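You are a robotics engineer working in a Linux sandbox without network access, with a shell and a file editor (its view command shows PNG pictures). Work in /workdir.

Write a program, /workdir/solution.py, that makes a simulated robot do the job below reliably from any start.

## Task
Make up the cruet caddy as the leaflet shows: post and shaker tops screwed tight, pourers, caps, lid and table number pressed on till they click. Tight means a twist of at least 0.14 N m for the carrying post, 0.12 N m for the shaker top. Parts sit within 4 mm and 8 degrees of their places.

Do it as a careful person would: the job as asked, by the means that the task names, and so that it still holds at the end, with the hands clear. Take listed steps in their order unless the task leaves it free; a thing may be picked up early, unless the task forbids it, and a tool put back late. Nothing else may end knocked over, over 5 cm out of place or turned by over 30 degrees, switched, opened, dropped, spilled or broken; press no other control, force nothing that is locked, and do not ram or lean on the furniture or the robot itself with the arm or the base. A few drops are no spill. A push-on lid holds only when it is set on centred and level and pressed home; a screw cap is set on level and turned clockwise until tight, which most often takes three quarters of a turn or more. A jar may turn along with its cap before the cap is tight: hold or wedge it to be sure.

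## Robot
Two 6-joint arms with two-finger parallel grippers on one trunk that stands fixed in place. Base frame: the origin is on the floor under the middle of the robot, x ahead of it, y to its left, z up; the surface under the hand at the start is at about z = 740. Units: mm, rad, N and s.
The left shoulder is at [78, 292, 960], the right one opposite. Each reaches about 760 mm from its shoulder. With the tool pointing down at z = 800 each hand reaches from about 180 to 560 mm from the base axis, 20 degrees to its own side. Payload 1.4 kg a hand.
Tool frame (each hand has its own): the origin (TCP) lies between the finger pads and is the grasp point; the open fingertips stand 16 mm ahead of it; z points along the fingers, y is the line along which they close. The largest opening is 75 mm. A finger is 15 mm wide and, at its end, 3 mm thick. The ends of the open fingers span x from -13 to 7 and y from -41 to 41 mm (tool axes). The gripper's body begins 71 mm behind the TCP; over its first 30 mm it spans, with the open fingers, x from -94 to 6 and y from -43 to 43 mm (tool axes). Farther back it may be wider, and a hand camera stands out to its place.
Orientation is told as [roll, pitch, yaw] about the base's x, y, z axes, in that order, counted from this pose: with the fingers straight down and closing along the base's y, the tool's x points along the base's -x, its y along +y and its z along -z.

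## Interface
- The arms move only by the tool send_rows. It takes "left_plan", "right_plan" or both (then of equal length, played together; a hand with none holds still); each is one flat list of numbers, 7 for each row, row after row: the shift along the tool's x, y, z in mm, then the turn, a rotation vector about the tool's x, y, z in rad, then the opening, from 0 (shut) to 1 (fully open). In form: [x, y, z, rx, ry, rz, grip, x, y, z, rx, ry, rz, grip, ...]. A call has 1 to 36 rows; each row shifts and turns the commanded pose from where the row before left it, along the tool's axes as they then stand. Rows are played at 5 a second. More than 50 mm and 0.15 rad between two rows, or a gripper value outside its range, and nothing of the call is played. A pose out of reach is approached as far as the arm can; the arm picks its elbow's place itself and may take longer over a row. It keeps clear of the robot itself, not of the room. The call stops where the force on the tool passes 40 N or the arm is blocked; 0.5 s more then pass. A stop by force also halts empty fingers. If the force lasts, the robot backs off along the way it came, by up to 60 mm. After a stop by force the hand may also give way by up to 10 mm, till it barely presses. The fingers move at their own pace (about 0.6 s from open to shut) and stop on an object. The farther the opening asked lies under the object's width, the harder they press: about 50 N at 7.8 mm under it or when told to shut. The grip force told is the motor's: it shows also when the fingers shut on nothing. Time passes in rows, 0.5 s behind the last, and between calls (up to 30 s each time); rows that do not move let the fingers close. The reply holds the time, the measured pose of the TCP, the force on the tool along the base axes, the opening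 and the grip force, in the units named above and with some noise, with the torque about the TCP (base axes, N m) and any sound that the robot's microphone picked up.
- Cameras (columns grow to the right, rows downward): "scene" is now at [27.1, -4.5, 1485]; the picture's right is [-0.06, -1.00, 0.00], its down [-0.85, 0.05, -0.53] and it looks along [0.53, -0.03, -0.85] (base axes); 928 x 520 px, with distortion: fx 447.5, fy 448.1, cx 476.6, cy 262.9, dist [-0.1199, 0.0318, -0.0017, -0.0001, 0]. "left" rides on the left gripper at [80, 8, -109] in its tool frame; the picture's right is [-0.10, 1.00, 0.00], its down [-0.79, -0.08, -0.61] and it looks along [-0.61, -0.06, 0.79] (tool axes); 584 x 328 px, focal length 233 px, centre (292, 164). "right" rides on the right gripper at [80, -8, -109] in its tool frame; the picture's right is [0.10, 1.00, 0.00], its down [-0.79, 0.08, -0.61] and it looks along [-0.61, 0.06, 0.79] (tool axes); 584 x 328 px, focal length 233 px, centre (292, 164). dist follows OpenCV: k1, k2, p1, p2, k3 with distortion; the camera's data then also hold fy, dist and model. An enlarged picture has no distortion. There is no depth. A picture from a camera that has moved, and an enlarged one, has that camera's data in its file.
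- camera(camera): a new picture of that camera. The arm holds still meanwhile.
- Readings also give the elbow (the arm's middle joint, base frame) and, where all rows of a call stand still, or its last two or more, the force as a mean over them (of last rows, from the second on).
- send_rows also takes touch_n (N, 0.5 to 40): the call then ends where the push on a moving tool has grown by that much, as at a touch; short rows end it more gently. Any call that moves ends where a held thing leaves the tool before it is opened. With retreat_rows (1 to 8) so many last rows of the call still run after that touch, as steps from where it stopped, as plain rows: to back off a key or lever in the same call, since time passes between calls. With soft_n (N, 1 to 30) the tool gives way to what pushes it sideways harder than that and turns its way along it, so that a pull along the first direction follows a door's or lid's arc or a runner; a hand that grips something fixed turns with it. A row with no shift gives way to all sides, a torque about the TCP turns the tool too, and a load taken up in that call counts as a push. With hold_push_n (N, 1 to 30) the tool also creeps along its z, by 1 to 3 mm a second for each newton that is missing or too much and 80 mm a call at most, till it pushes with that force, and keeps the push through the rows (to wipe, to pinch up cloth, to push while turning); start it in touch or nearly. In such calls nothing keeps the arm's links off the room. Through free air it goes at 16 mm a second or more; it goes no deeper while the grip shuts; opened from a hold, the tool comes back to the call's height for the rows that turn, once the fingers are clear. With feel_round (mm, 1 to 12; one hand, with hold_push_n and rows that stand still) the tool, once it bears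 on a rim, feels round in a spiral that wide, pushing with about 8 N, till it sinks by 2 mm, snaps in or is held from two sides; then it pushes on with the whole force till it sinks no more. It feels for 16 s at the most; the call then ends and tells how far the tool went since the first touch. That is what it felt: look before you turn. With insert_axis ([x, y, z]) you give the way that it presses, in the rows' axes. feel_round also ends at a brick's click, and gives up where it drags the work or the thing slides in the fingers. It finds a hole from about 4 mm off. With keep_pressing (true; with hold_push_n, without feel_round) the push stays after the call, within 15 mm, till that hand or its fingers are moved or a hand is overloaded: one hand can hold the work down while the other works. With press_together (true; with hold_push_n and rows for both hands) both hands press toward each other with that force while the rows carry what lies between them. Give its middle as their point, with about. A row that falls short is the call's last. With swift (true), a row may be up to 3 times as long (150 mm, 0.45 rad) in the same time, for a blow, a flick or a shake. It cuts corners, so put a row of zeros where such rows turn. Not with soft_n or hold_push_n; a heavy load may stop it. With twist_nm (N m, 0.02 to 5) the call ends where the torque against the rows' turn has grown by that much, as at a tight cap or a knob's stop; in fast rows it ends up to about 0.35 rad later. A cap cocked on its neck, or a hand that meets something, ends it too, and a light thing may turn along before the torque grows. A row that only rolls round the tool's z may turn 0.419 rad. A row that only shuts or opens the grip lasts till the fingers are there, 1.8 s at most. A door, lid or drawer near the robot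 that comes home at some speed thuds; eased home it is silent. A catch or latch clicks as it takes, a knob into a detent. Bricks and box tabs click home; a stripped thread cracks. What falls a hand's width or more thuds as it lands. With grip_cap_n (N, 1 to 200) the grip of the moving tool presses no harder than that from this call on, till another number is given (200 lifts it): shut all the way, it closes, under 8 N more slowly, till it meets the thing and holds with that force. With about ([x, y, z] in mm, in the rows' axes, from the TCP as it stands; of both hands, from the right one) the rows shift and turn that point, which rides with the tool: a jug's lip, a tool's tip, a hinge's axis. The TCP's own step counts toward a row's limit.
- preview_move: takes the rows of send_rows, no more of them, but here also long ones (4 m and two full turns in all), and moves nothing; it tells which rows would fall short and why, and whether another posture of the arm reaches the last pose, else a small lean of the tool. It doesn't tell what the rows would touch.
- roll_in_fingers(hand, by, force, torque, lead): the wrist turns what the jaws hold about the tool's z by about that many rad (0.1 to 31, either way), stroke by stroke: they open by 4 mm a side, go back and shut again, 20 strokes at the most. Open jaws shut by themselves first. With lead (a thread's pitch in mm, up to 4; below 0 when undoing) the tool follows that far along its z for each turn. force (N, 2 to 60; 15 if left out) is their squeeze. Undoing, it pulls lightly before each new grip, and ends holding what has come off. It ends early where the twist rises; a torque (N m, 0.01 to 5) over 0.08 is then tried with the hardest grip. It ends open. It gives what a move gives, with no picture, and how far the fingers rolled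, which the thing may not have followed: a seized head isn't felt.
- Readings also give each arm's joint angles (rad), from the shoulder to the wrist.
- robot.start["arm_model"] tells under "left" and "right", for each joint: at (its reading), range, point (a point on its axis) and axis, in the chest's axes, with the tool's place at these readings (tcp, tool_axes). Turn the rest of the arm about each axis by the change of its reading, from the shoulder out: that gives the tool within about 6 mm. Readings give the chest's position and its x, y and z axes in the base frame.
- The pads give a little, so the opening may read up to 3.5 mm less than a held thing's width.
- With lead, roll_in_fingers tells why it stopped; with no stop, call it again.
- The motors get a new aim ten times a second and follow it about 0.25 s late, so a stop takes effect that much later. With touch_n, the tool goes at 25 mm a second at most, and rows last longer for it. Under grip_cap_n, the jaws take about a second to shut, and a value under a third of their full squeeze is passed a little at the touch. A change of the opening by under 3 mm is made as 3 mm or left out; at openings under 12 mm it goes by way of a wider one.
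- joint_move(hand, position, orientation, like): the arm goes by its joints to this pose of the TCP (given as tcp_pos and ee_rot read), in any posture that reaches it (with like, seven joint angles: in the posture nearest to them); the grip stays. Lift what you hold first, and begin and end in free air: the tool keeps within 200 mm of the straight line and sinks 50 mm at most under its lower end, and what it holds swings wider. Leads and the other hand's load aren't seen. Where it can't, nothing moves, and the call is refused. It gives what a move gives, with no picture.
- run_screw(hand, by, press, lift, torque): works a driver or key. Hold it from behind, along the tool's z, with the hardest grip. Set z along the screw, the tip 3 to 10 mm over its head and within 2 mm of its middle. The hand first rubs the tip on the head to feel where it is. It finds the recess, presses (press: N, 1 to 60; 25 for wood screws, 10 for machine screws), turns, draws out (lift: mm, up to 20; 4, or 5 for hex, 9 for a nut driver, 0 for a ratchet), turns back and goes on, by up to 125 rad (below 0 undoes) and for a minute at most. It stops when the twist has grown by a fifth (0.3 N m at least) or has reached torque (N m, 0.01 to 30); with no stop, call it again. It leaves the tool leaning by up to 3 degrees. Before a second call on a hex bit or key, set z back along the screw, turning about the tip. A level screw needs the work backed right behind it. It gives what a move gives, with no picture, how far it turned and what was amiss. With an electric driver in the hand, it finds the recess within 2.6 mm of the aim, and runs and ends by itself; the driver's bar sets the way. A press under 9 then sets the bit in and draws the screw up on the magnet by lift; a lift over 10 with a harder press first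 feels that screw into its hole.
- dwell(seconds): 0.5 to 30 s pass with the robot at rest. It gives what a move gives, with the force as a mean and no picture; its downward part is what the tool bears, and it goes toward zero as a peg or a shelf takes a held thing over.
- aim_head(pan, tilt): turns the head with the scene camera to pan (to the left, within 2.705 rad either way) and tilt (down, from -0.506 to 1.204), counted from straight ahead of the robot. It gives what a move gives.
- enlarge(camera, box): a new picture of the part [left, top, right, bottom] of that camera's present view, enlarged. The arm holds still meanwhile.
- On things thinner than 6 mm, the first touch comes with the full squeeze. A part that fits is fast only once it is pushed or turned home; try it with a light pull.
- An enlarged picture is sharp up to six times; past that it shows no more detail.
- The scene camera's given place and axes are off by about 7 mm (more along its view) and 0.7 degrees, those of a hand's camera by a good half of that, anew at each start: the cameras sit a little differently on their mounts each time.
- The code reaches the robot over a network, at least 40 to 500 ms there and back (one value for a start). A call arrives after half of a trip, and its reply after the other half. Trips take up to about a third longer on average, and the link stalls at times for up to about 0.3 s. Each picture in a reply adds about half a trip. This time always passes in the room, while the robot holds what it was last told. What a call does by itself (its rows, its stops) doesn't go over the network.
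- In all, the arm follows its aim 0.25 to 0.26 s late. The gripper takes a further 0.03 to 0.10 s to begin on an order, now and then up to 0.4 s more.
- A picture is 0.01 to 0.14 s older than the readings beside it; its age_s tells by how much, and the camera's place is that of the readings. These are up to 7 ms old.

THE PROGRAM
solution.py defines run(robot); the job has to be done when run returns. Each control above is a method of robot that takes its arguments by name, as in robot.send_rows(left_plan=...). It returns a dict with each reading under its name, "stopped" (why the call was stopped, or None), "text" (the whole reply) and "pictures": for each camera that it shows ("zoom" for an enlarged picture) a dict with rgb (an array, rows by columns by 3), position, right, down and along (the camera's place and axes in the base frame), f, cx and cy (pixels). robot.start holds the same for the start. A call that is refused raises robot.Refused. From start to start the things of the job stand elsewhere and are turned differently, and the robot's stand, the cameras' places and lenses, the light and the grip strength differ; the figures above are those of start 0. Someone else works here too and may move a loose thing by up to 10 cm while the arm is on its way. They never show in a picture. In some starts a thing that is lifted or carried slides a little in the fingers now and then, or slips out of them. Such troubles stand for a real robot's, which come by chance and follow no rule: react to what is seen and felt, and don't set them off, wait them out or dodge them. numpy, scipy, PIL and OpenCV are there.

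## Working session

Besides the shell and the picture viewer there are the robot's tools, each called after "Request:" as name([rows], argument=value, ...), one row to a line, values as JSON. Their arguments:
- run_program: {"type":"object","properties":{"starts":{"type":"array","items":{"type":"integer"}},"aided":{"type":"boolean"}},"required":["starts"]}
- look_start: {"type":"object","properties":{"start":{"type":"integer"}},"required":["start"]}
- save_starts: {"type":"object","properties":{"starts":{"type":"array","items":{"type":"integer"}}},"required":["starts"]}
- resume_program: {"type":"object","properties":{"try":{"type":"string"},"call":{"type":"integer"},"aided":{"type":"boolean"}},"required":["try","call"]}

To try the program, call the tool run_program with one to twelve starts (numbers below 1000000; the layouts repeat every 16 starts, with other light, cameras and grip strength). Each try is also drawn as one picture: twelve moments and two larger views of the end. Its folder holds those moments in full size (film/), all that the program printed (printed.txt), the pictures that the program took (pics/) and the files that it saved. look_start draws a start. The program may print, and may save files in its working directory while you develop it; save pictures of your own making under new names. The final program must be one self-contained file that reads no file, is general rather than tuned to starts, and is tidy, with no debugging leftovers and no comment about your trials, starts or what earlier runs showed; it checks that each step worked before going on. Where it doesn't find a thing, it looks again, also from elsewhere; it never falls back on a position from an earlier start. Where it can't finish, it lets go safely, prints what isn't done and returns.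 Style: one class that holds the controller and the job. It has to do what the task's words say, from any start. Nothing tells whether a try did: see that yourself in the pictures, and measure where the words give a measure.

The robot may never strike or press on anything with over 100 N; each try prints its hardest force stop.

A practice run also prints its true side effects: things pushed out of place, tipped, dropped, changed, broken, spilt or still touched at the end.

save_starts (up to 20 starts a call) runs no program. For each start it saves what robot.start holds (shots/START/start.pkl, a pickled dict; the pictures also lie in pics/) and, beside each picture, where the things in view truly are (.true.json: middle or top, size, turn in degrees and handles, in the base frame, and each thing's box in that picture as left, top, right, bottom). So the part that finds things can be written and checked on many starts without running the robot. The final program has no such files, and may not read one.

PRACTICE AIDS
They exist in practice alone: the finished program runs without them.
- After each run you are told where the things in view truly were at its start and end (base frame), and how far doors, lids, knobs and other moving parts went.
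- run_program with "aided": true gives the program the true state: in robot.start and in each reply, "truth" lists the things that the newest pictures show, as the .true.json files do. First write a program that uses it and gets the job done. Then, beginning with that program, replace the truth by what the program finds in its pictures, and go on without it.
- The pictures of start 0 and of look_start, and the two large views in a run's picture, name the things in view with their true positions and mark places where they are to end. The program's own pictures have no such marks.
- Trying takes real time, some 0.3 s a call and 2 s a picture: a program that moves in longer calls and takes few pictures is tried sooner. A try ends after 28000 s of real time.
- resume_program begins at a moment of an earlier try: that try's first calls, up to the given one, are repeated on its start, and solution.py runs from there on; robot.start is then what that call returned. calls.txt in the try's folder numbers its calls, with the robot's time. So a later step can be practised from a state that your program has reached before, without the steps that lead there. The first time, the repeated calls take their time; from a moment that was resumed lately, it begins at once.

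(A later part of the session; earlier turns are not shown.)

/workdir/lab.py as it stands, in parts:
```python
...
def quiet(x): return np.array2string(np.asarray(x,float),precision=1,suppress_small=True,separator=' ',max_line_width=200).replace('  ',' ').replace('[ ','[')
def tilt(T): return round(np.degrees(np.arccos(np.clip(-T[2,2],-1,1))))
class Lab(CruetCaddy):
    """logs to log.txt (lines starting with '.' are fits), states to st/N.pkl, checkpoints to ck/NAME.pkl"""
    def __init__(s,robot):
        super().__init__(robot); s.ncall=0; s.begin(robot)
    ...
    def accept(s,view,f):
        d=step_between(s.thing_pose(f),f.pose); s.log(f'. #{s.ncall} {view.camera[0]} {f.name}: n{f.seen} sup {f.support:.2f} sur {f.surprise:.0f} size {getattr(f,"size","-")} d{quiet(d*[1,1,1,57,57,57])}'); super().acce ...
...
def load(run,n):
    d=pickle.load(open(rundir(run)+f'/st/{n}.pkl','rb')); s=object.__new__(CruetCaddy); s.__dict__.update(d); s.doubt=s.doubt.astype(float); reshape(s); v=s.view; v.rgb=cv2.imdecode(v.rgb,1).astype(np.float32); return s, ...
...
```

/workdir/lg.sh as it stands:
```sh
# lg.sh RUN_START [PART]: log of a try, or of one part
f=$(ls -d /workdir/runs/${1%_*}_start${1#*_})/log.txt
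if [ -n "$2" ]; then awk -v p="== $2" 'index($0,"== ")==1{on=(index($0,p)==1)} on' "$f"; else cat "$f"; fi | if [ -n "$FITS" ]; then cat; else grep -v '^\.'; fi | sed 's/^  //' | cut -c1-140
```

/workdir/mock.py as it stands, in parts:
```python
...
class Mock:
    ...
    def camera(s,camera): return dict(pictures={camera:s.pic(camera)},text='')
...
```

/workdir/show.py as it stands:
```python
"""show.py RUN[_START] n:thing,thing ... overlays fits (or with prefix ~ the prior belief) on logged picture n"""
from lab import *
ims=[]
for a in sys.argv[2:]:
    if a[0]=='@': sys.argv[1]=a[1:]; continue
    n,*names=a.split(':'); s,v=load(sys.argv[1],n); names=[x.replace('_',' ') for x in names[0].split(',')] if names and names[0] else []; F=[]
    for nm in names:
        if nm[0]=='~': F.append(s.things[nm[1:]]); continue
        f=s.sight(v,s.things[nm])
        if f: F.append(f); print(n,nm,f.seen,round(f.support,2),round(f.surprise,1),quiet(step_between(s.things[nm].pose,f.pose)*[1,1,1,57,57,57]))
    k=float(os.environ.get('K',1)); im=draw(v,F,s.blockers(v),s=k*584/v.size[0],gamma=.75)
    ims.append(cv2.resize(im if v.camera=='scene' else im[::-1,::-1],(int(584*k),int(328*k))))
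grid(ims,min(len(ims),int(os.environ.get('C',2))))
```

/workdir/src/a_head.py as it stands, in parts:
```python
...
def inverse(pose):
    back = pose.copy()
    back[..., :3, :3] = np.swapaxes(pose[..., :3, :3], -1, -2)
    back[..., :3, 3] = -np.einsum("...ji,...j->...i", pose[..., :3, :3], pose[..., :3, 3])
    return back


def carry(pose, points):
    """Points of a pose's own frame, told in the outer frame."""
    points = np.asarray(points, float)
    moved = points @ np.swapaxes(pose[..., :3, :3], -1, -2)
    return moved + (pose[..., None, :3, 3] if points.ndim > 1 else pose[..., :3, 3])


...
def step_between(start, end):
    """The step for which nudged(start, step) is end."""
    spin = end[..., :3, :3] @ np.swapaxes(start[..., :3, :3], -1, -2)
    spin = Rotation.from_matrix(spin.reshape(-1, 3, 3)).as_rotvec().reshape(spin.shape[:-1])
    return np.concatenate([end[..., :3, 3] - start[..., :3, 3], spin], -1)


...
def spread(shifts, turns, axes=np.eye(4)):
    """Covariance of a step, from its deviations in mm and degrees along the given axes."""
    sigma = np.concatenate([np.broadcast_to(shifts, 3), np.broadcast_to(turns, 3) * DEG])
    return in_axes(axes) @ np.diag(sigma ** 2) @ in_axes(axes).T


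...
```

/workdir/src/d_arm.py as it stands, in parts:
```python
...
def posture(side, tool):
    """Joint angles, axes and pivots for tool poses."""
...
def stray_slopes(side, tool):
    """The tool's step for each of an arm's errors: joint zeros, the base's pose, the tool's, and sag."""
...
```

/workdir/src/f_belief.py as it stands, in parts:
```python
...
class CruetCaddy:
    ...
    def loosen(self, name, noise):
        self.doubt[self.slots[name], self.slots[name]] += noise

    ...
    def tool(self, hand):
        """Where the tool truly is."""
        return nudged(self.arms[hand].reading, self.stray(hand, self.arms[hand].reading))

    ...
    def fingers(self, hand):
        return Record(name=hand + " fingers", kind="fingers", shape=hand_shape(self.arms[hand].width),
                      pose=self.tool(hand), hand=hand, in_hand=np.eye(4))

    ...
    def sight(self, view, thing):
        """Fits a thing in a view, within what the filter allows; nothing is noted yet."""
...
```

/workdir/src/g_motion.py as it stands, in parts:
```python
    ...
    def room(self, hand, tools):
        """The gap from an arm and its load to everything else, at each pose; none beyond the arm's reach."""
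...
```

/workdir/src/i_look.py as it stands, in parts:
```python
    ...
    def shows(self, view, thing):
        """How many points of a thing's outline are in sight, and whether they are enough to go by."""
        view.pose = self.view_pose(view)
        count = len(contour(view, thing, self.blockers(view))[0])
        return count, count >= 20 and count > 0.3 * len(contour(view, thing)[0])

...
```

View /workdir/tmp/a.png

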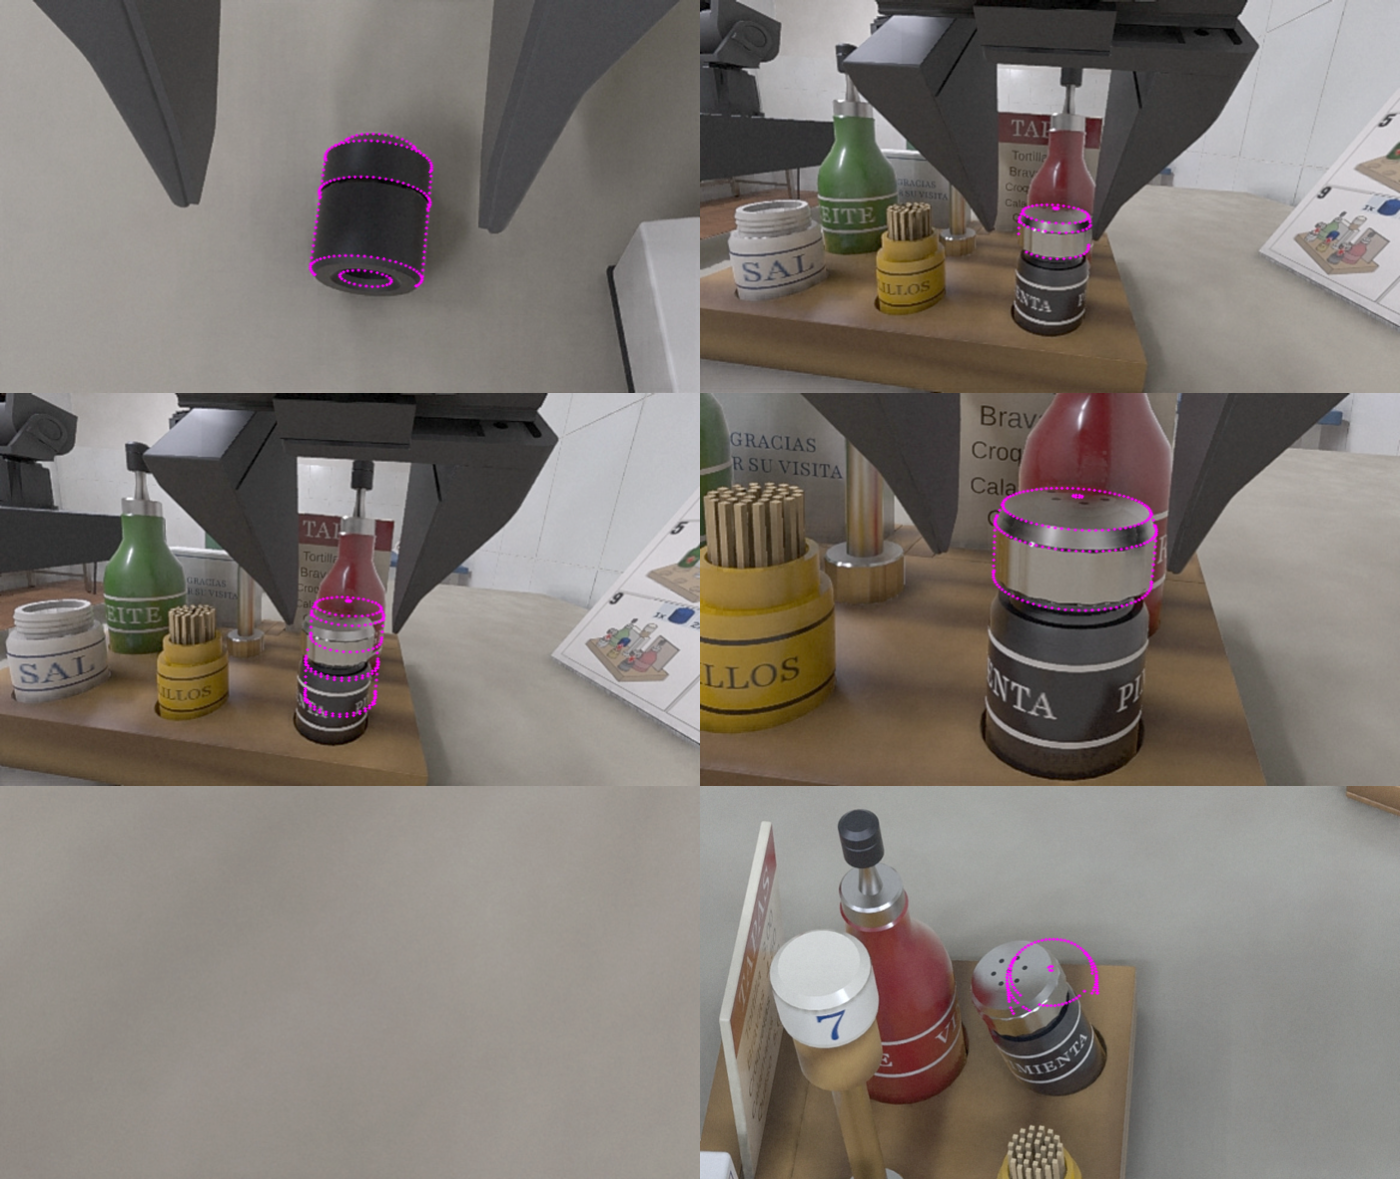

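```bash
cd /workdir && cat > tmp/t.py <<'E'
from lab import *
for n,name in (927,'cap 2'),(929,'cap 2'),(936,'cap 2'),(1313,'top 1'),(1315,'top 1'),(1318,'top 1'),(1319,'top 1'),(1331,'top 1'),(1332,'top 1'),(1341,'top 1'):
    s,v=load('052_80',n); t=s.things.get(name)
    h='right'; T=s.tool(h)
    f=s.sight(v,s.fingers(h)) if v.camera==h else None
    g=s.sight(v,t) if t else None
    a=s.arms[h]
    print(n,v.camera,'w',a.width,'fingers',f and (f.seen,round(f.support,2),quiet(inverse(T)[:3,:3]@(carry(f.pose,16*Z)-carry(T,16*Z)))),'thing mid in tool',t and quiet(carry(inverse(T),carry(t.pose,t.shape.middle))),g and quiet(carry(inverse(T),carry(g.pose,t.shape.middle))),'aim-read',quiet(step_between(a.reading,a.aim)*[1,1,1,57,57,57]),'q',quiet(posture(-1,a.reading).angles),round(posture(-1,a.reading).stretch))
E
./py tmp/t.py;  K=2 C=1 ./py show.py 052_80 1318:~top_1 1331:~top_1
```

```text
927 right w 31.8 fingers (66, 0.51, '[-0.  0.1 0.1]') thing mid in tool [0.3 -4.6 51.5] [-0.4 -4.1 53.4] aim-read [0.6 -0.4 -0.4 -0.5 0.2 0.5] q [-0.3 1.  1.1 1.2 1.4 1.2] 473
929 right w 31.8 fingers (71, 0.45, '[0. 0.1 0. ]') thing mid in tool [0.2 -1.9 22.5] [0. -2.3 23.6] aim-read [1.1 -1.6 -1.7 -0.4 0.1 0.4] q [-0.3 1.  1.1 1.1 1.4 1.2] 466Traceback (most recent call last):
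  File "/workdir/tmp/t.py", line 3, in <module>
    s,v=load('052_80',n); t=s.things.get(name)
        ~~~~^^^^^^^^^^^^
  File "/workdir/lab.py", line 104, in load
    d=pickle.load(open(rundir(run)+f'/st/{n}.pkl','rb')); s=object.__new__(CruetCaddy); s.__dict__.update(d); s.doubt=s.doubt.astype(float); reshape(s); v=s.view; v.rgb=cv2.imdecode(v.rgb,1).astype(np.float32); return s,v
                  ~~~~^^^^^^^^^^^^^^^^^^^^^^^^^^^^^^^^^
FileNotFoundError: [Errno 2] No such file or directory: '/workdir/runs/052_start80/st/936.pkl'
```

```bash
cd /workdir && sed -i "s/(927,'cap 2'),(929,'cap 2'),(936,'cap 2'),//" tmp/t.py && ./py tmp/t.py;  K=1.6 C=1 ./py show.py 052_80 1318:~top_1 1331:~top_1
```

```text
1313 right w 45.3 fingers (45, 0.66, '[0.2 -0.1 -0.1]') thing mid in tool [12. -1.7 50.2] [13. -0.7 48.6] aim-read [0.6 1. -2.4 -0.2 0.3 0.5] q [-0.6 0.8 1.2 0.6 1.9 0.6] 458
1315 right w 45.3 fingers (50, 0.54, '[0.2 -0.1 -0.1]') thing mid in tool [8.  1.2 26. ] [7.9 1.4 27. ] aim-read [2.2 1.1 -1.1 -0.1 -0.2 -0.3] q [-0.6 0.9 1.2 0.5 1.9 0.6] 462
1318 right w 45.3 fingers (66, 0.6, '[0. -0.1 -0.1]') thing mid in tool [1.1 -0.9 12.7] [0.8 -4.4 13.5] aim-read [0.6 0.7 -0.9 0.  0.  0.3] q [-0.5 1.1 0.8 0.9 2.1 1. ] 499
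1319 right w 45.3 fingers (72, 0.53, '[0.1 -0.1 0.2]') thing mid in tool [0.9 -0.9 12.5] [0.5 -4.4 12.2] aim-read [0.6 0.8 -0.7 0. -0.  0.3] q [-0.5 1.1 0.8 0.9 2.1 1. ] 499
1331 right w 45.0 fingers (66, 0.62, '[0. -0.2 -0.1]') thing mid in tool [1.8 -0.9 12.4] [6.9 2.9 17.5] aim-read [0.7 0.3 -1.3 0.  0.1 0.4] q [-0.5 1.1 0.7 0.9 2.1 1. ] 501
1332 right w 45.0 fingers (72, 0.55, '[0.2 -0.1 -0.2]') thing mid in tool [0.6 -1.7 11.8] [1.4 -2.4 11.3] aim-read [1.5 0.8 -0.2 0.1 -0.2 0.4] q [-0.5 1.1 0.7 0.9 2.1 1. ] 501
1341 right w 44.7 fingers (66, 0.55, '[-0.2 -0.1 0.1]') thing mid in tool [584. 486.8 151.3] None aim-read [-0.8 2.4 -0.6 0.2 0. -0.4] q [1.3 0.2 1.6 1.4 1.6 -0. ] 407
```

View /workdir/tmp/a.png

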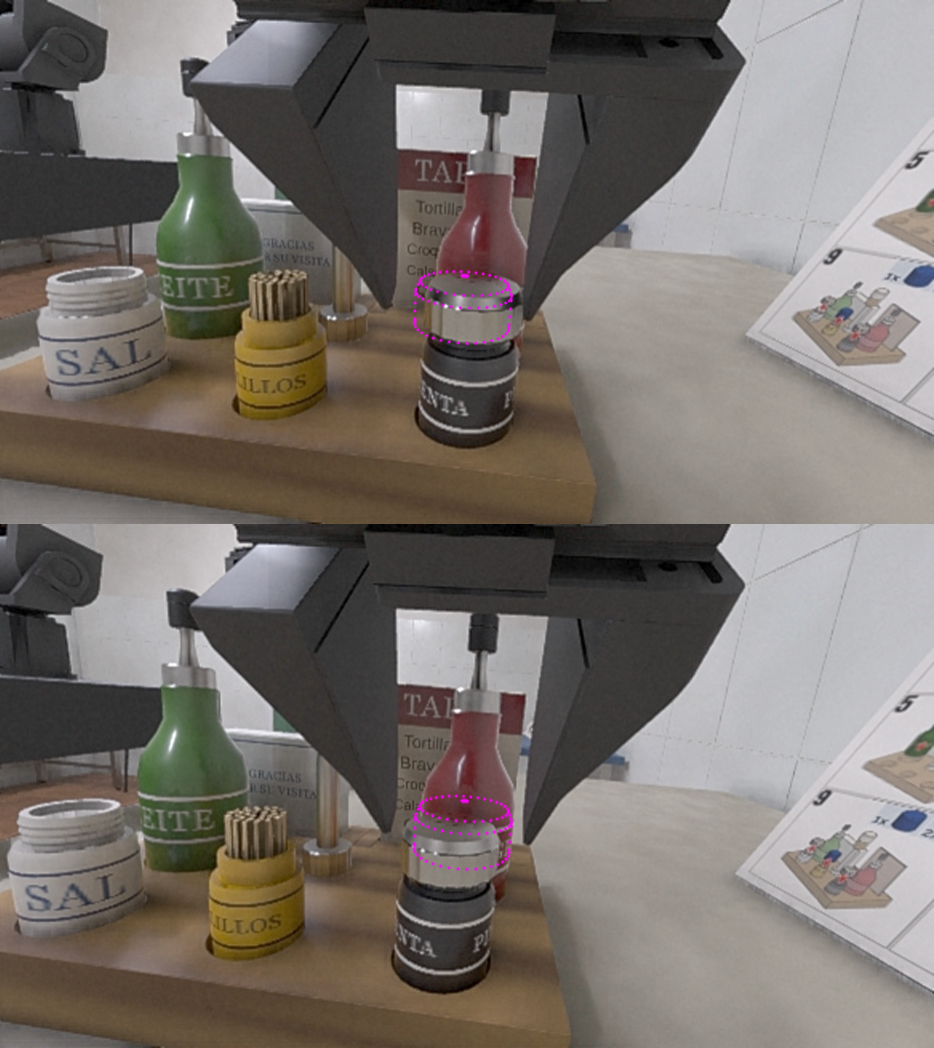

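```bash
cd /workdir && cat > tmp/t.py <<'E'
from lab import *
def disp(run,n,names=None):
    s,v=load(run,n); h=v.camera; T0=s.tool(h); s.loosen(h+' local',spread(6,2.5)); used=[]
    for name in names or s.things:
        t=s.things[name]
        if t.hand or not s.shows(v,t)[1]: continue
        f=s.sight(v,t)
        if f and f.support>.62 and f.surprise<25: s.accept(v,f); used.append(name[:4])
    d=step_between(T0,s.tool(h)); J=stray_slopes(SIDES[h],s.arms[h].reading)[:,:6]; a=s.arms[h]
    print(run,n,h[0],'str',round(posture(SIDES[h],a.reading).stretch),'d',quiet(d*[1,1,1,57,57,57]),'dq',quiet(np.linalg.solve(J,d)*57),'a-r',quiet(step_between(a.reading,a.aim)[:3]),len(used))
if __name__=='__main__':
  import glob
  N=sorted(int(f.split('/')[-1][:-4]) for f in glob.glob('runs/052_start80/st/*.pkl'))
  for n in N:
    if 1310<n<1335 or 1427<n<1520:
        s,v=load('052_80',n)
        if v.camera=='right' and v.f<240: disp('052_80',n,['vinegar','oil','pot','salt','menu','napkins','post'])
E
./py tmp/t.py
```

```text
052_80 1312 r str 459 d [0.4 -0.9 -0.1 -0.1 -0.2 -0.5] dq [-0. -0.3 0.6 -0.6 -0.4 0.3] a-r [0.6 0.9 -2.4] 7
052_80 1318 r str 499 d [-4.2 1.4 -0.6 -0.2 -0.2 -0. ] dq [0.4 -1.4 2.9 -1.7 -0.4 0.4] a-r [0.6 0.7 -0.9] 4
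052_80 1331 r str 501 d [1.6 3.  5.1 1. -0.9 -0.1] dq [0.1 -1.3 1.7 -1.9 0.4 0.3] a-r [0.7 0.3 -1.3] 6
052_80 1428 r str 403 d [-0.1 -0.8 -0.1 0.2 -0.2 0.2] dq [-0.1 -0.3 0.7 -0.7 0.2 -0.3] a-r [0.5 0.4 -3.3] 4
052_80 1435 r str 486 d [-4.8 1.6 -3. -0. -0.2 -0.1] dq [0.4 -1.3 3.2 -2.4 -0.3 0.6] a-r [0.5 0.6 -1.8] 4
052_80 1444 r str 488 d [-3.3 1.4 -1.8 0. -0.2 -0.1] dq [0.3 -1.  2.5 -1.9 -0.2 0.5] a-r [1.2 0.3 -1.8] 4
052_80 1453 r str 491 d [-1.5 1.6 -1.8 -0. -0.2 0. ] dq [0.2 -0.3 1.1 -1. -0.2 0.2] a-r [1.1 -0.4 -2.8] 5
052_80 1465 r str 492 d [-1.4 1.9 -2.6 0.2 0.  0.2] dq [0.2 0.  0.6 -0.8 0.2 0.1] a-r [1.1 0.4 -1.3] 4
052_80 1476 r str 491 d [-0.7 2. -2.1 0.1 -0.  0.3] dq [0.2 0.4 -0.3 -0.1 0.1 -0.1] a-r [0.8 -0.3 -2.1] 5
052_80 1486 r str 491 d [-1.5 1.6 -2.1 0.1 -0.1 0.1] dq [0.2 -0.2 0.9 -0.9 -0.  0.2] a-r [1.1 0.1 -1.7] 4
052_80 1495 r str 492 d [-1.  0.9 -1.5 -0. -0.2 0.1] dq [0.2 -0.2 0.8 -0.8 -0.2 0.1] a-r [0.6 -0.7 -2.3] 5
052_80 1508 r str 494 d [-0.1 0.8 -0.5 0.4 -0.3 -0.1] dq [0. -0.6 1.4 -1.5 0.2 0.3] a-r [1.2 0.6 0.1] 3
```

```bash
cd /workdir && ./lg.sh 052_82 | grep -n -B12 -A12 -m1 "fingers missed" | cut -c1-130; echo; ./lg.sh 052_82 | grep -B8 -A3 -m1 "did not get" | cut -c1-130; awk 'NR>1318 && NR<1331{printf "%s:%.1f ", $1, $2-p} {p=$2}' runs/052_start80/calls.txt
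```

```text
190-#1211 lowered left 2.0 F[-4.7, 2.3, 11.0] off[1.  1.2 -1.5] 1deg tilt 48
191-#1217 inspected salt off[1.2 1.4 0.1] 1deg true-est[10. -3.4 -0.1] tilt 0
192-== top 1 #1218 clock 1699 real 2215
193-#1224 move top 1 cost 3.5 left place  from[664.8 205.4] tilt 48 z13
194-#1233 grip w34.2
195-#1235 move top 1 cost 1.5 left place  
196-#1253 lowered left 2.9 F[-4.0, 2.6, 11.2] off[-0.9 -1.7 -0.7] 1deg tilt 48
197-#1259 inspected top 1 off[-0.6 0.1 -0. ] 0deg true-est[10.4 -3. -0.4] tilt 0
198-#1259 arc left 165deg tilt 48
199-#1273 twist 0.2 f12 to 36  M0.05 F[-1.9, -1.5, 15.2]
200-#1289 twist 0.2 f12 to 16 TIGHT M0.06 F[5.8, -2.2, 8.1]
201-#1303 twist 0.2 f12 to 16  M0.01 F[-1.6, 1.0, 3.2]
202:#1316 RECOVER the fingers missed the top 1
203-#1327 s NOT SEEN top 1 n193 sup 0.22 sur 0
204-#1328 inspected top 1 off[-0.6 0.1 -0.1] 0deg true-est[51.7 35.1 -6.6] tilt 0
205-#1328 RECOVER the left arm did not get where it was going
206-#1334 arc left 175deg tilt 48
207-#1335 RECOVER the left arm did not get where it was going
208-#1347 s NOT SEEN top 1 n195 sup 0.21 sur 1
209-#1348 inspected top 1 off[-0.6 0.1 -0.1] 0deg true-est[51.7 35.1 -6.6] tilt 0
210-#1348 RECOVER the left arm did not get where it was going
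211-#1355 RECOVER the left arm did not get where it was going
212-#1364 s NOT SEEN top 1 n194 sup 0.20 sur 1
213-#1365 inspected top 1 off[-0.6 0.1 -0.1] 0deg true-est[51.7 35.1 -6.6] tilt 0
214-#1365 RECOVER the left arm did not get where it was going

#1259 inspected top 1 off[-0.6 0.1 -0. ] 0deg true-est[10.4 -3. -0.4] tilt 0
#1259 arc left 165deg tilt 48
#1273 twist 0.2 f12 to 36  M0.05 F[-1.9, -1.5, 15.2]
#1289 twist 0.2 f12 to 16 TIGHT M0.06 F[5.8, -2.2, 8.1]
#1303 twist 0.2 f12 to 16  M0.01 F[-1.6, 1.0, 3.2]
#1316 RECOVER the fingers missed the top 1
#1327 s NOT SEEN top 1 n193 sup 0.22 sur 0
#1328 inspected top 1 off[-0.6 0.1 -0.1] 0deg true-est[51.7 35.1 -6.6] tilt 0
#1328 RECOVER the left arm did not get where it was going
#1334 arc left 175deg tilt 48
#1335 RECOVER the left arm did not get where it was going
#1347 s NOT SEEN top 1 n195 sup 0.21 sur 1
1319:0.2 1320:1.3 1321:0.8 1322:0.8 1323:0.9 1324:0.8 1325:1.6 1326:2.2 1327:5.1 1328:2.1 1329:1.0 1330:3.9 
```

```bash
cd /workdir && cat > tmp/t.py <<'E'
from lab import *
import glob
N=sorted(int(f.split('/')[-1][:-4]) for f in glob.glob('runs/052_start82/st/*.pkl'))
for n in N:
    if 1259<n<1350:
        s,v=load('052_82',n); a=s.arms['left']; P=posture(1,a.reading)
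        print(n,v.camera[0],quiet(a.reading[:3,3]),'a-r',quiet(step_between(a.reading,a.aim)*[1,1,1,57,57,57]),'q',quiet(P.angles*57.3),round(P.stretch),'w',a.width,'room',round(float(s.room('left',s.tool('left')[None])[0]),1))
E
./py tmp/t.py; ./lg.sh 052_82 | grep -E "drag|STOP" | head; awk 'NR>1264 && NR<1320{printf "%s:%.1f ", $1, $2-p} {p=$2}' runs/052_start82/calls.txt
```

```text
1261 l [329.3 186.7 852.5] a-r [1.7 0.4 0.2 -0.1 -0.3 0.5] q [12.9 -10. 154.6 -5.8 66.9 -21.4] 173 w 45.0 room 22.0
1262 l [329.3 186.7 852.5] a-r [1.7 0.4 0.3 -0.1 -0.3 0.5] q [12.9 -10. 154.6 -5.8 66.9 -21.4] 173 w 45.0 room 22.0
1264 l [337.4 176.7 830.5] a-r [1.5 0.7 -1.2 -0.1 -0.1 0.4] q [14.9 -2. 155. -14.5 68.3 -19.6] 172 w 45.0 room 3.1
1269 l [345.7 169.3 827.6] a-r [-0.3 -0.8 -1.4 -0.1 0.4 0.3] q [41.8 25.2 116.5 49. 137.3 102.1] 322 w 45.0 room 4.5
1270 l [345.7 169.3 827.7] a-r [-0.3 -0.8 -1.5 -0.1 0.4 0.3] q [41.8 25.2 116.5 49. 137.3 102. ] 322 w 45.0 room 4.6
1278 l [346.3 203.2 810.6] a-r [-23.8 -8.6  3.5 -7.2 -9.1 -49.8] q [31.4 36.9 102.3 68.5 126.1 117.7] 370 w 45.0 room -6.3
1279 l [346.3 203.2 810.6] a-r [-23.8 -8.6  3.5 -7.2 -9.1 -49.8] q [31.4 36.9 102.3 68.5 126.1 117.7] 370 w 45.0 room -6.3
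1293 l [383.6 228.6 820.6] a-r [1.1 -0.5 0.1 0.2 -0.1 -0.3] q [17.4 50.9 75.8 89.2 113. 115.2] 442 w 45.4 room -24.7
1294 l [383.6 228.6 820.6] a-r [1.2 -0.5 0.1 0.2 -0.1 -0.3] q [17.4 50.9 75.8 89.2 113. 115.2] 442 w 45.4 room -24.7
1308 l [383.4 228.8 820.2] a-r [0.9 -0.5 0.2 0.1 -0.1 -0.3] q [17.3 50.9 75.9 89.1 113. 115.2] 442 w 45.4 room -24.5
1309 l [383.4 228.8 820.2] a-r [0.9 -0.5 0.2 0.1 -0.1 -0.3] q [17.3 50.9 75.9 89.1 113. 115.2] 442 w 45.4 room -24.5
1325 l [383.3 228.8 819.5] a-r [0.4 -1.2 1.2 -0.1 0. -0.3] q [17.3 51.1 75.8 89.2 113. 115.3] 442 w 67.3 room -24.6
1326 l [383.3 228.8 819.5] a-r [0.4 -1.2 1.2 -0.1 0. -0.3] q [17.3 51.1 75.8 89.2 113. 115.3] 442 w 67.3 room -24.6
1327 s [383.3 228.8 819.5] a-r [0.4 -1.2 1.2 -0.1 0. -0.3] q [17.3 51.1 75.8 89.2 113. 115.3] 442 w 67.3 room -24.6
1345 l [383.4 228.6 819. ] a-r [0.5 -0.8 -0.4 -0.4 -0.1 -0.2] q [17.3 51.1 75.8 89.1 113. 115.3] 442 w 67.3 room -24.7
1346 l [383.4 228.6 819. ] a-r [0.6 -0.8 -0.4 -0.4 -0.1 -0.2] q [17.3 51.1 75.8 89.1 113. 115.3] 442 w 67.3 room -24.7
1347 s [383.4 228.6 819. ] a-r [0.6 -0.8 -0.4 -0.4 -0.1 -0.2] q [17.3 51.1 75.8 89.1 113. 115.3] 442 w 67.3 room -24.7
#52 drag [-66.3 17.4  0. ]
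#72 dragged [-49.  12.3  0.  -0.  -0. -14.2]
1265:2.1 1266:0.8 1267:0.9 1268:4.2 1269:0.2 1270:0.2 1271:2.1 1272:1.7 1273:2.2 1274:4.7 1275:5.2 1276:1.1 1277:0.9 1278:0.1 1279:0.3 1280:1.1 1281:0.8 1282:0.9 1283:0.8 1284:0.9 1285:1.1 1286:4.4 1287:2.3 1288:0.9 1289:1.1 1290:0.9 1291:1.0 1292:0.9 1293:0.1 1294:0.3 1295:1.0 1296:0.8 1297:0.9 1298:1.0 1299:0.8 1300:1.6 1301:0.9 1302:0.8 1303:0.9 1304:6.5 1305:6.2 1306:1.1 1307:0.8 1308:0.2 1309:0.3 1310:0.9 1311:0.9 1312:0.9 1313:0.8 1314:0.9 1315:1.3 1316:1.2 1317:0.9 1318:1.4 1319:1.7 
```

```bash
cd /workdir; ls; wc -l src/*; df -h /workdir | tail -1
```

```text
__pycache__
bak
cal1.py
cal2.py
dev.py
dev_solution.py
drop_solution.py
ed.py
fall.py
feas.py
kin0.py
lab.py
lay.py
lg.sh
lib.py
map.py
mock.py
mode.sh
mont.py
pecks.py
pics
py
rect.py
rect2.py
rect3.py
refine.py
res.sh
runs
shots
show.py
side.py
slides.py
solution.py
src
start0
tmp
why.py
   100 src/a_head.py
    68 src/b_shapes.py
    84 src/b_table.py
   424 src/c_vision.py
   277 src/d_arm.py
   130 src/e_grasp.py
   226 src/f_belief.py
   216 src/g_motion.py
   307 src/h_plan.py
   131 src/i_look.py
   322 src/j_skills.py
    67 src/k_screw.py
   148 src/l_survey.py
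   134 src/m_job.py
     2 src/z_run.py
  2636 total
/dev/vda        252G   14G   68G  18% /
```

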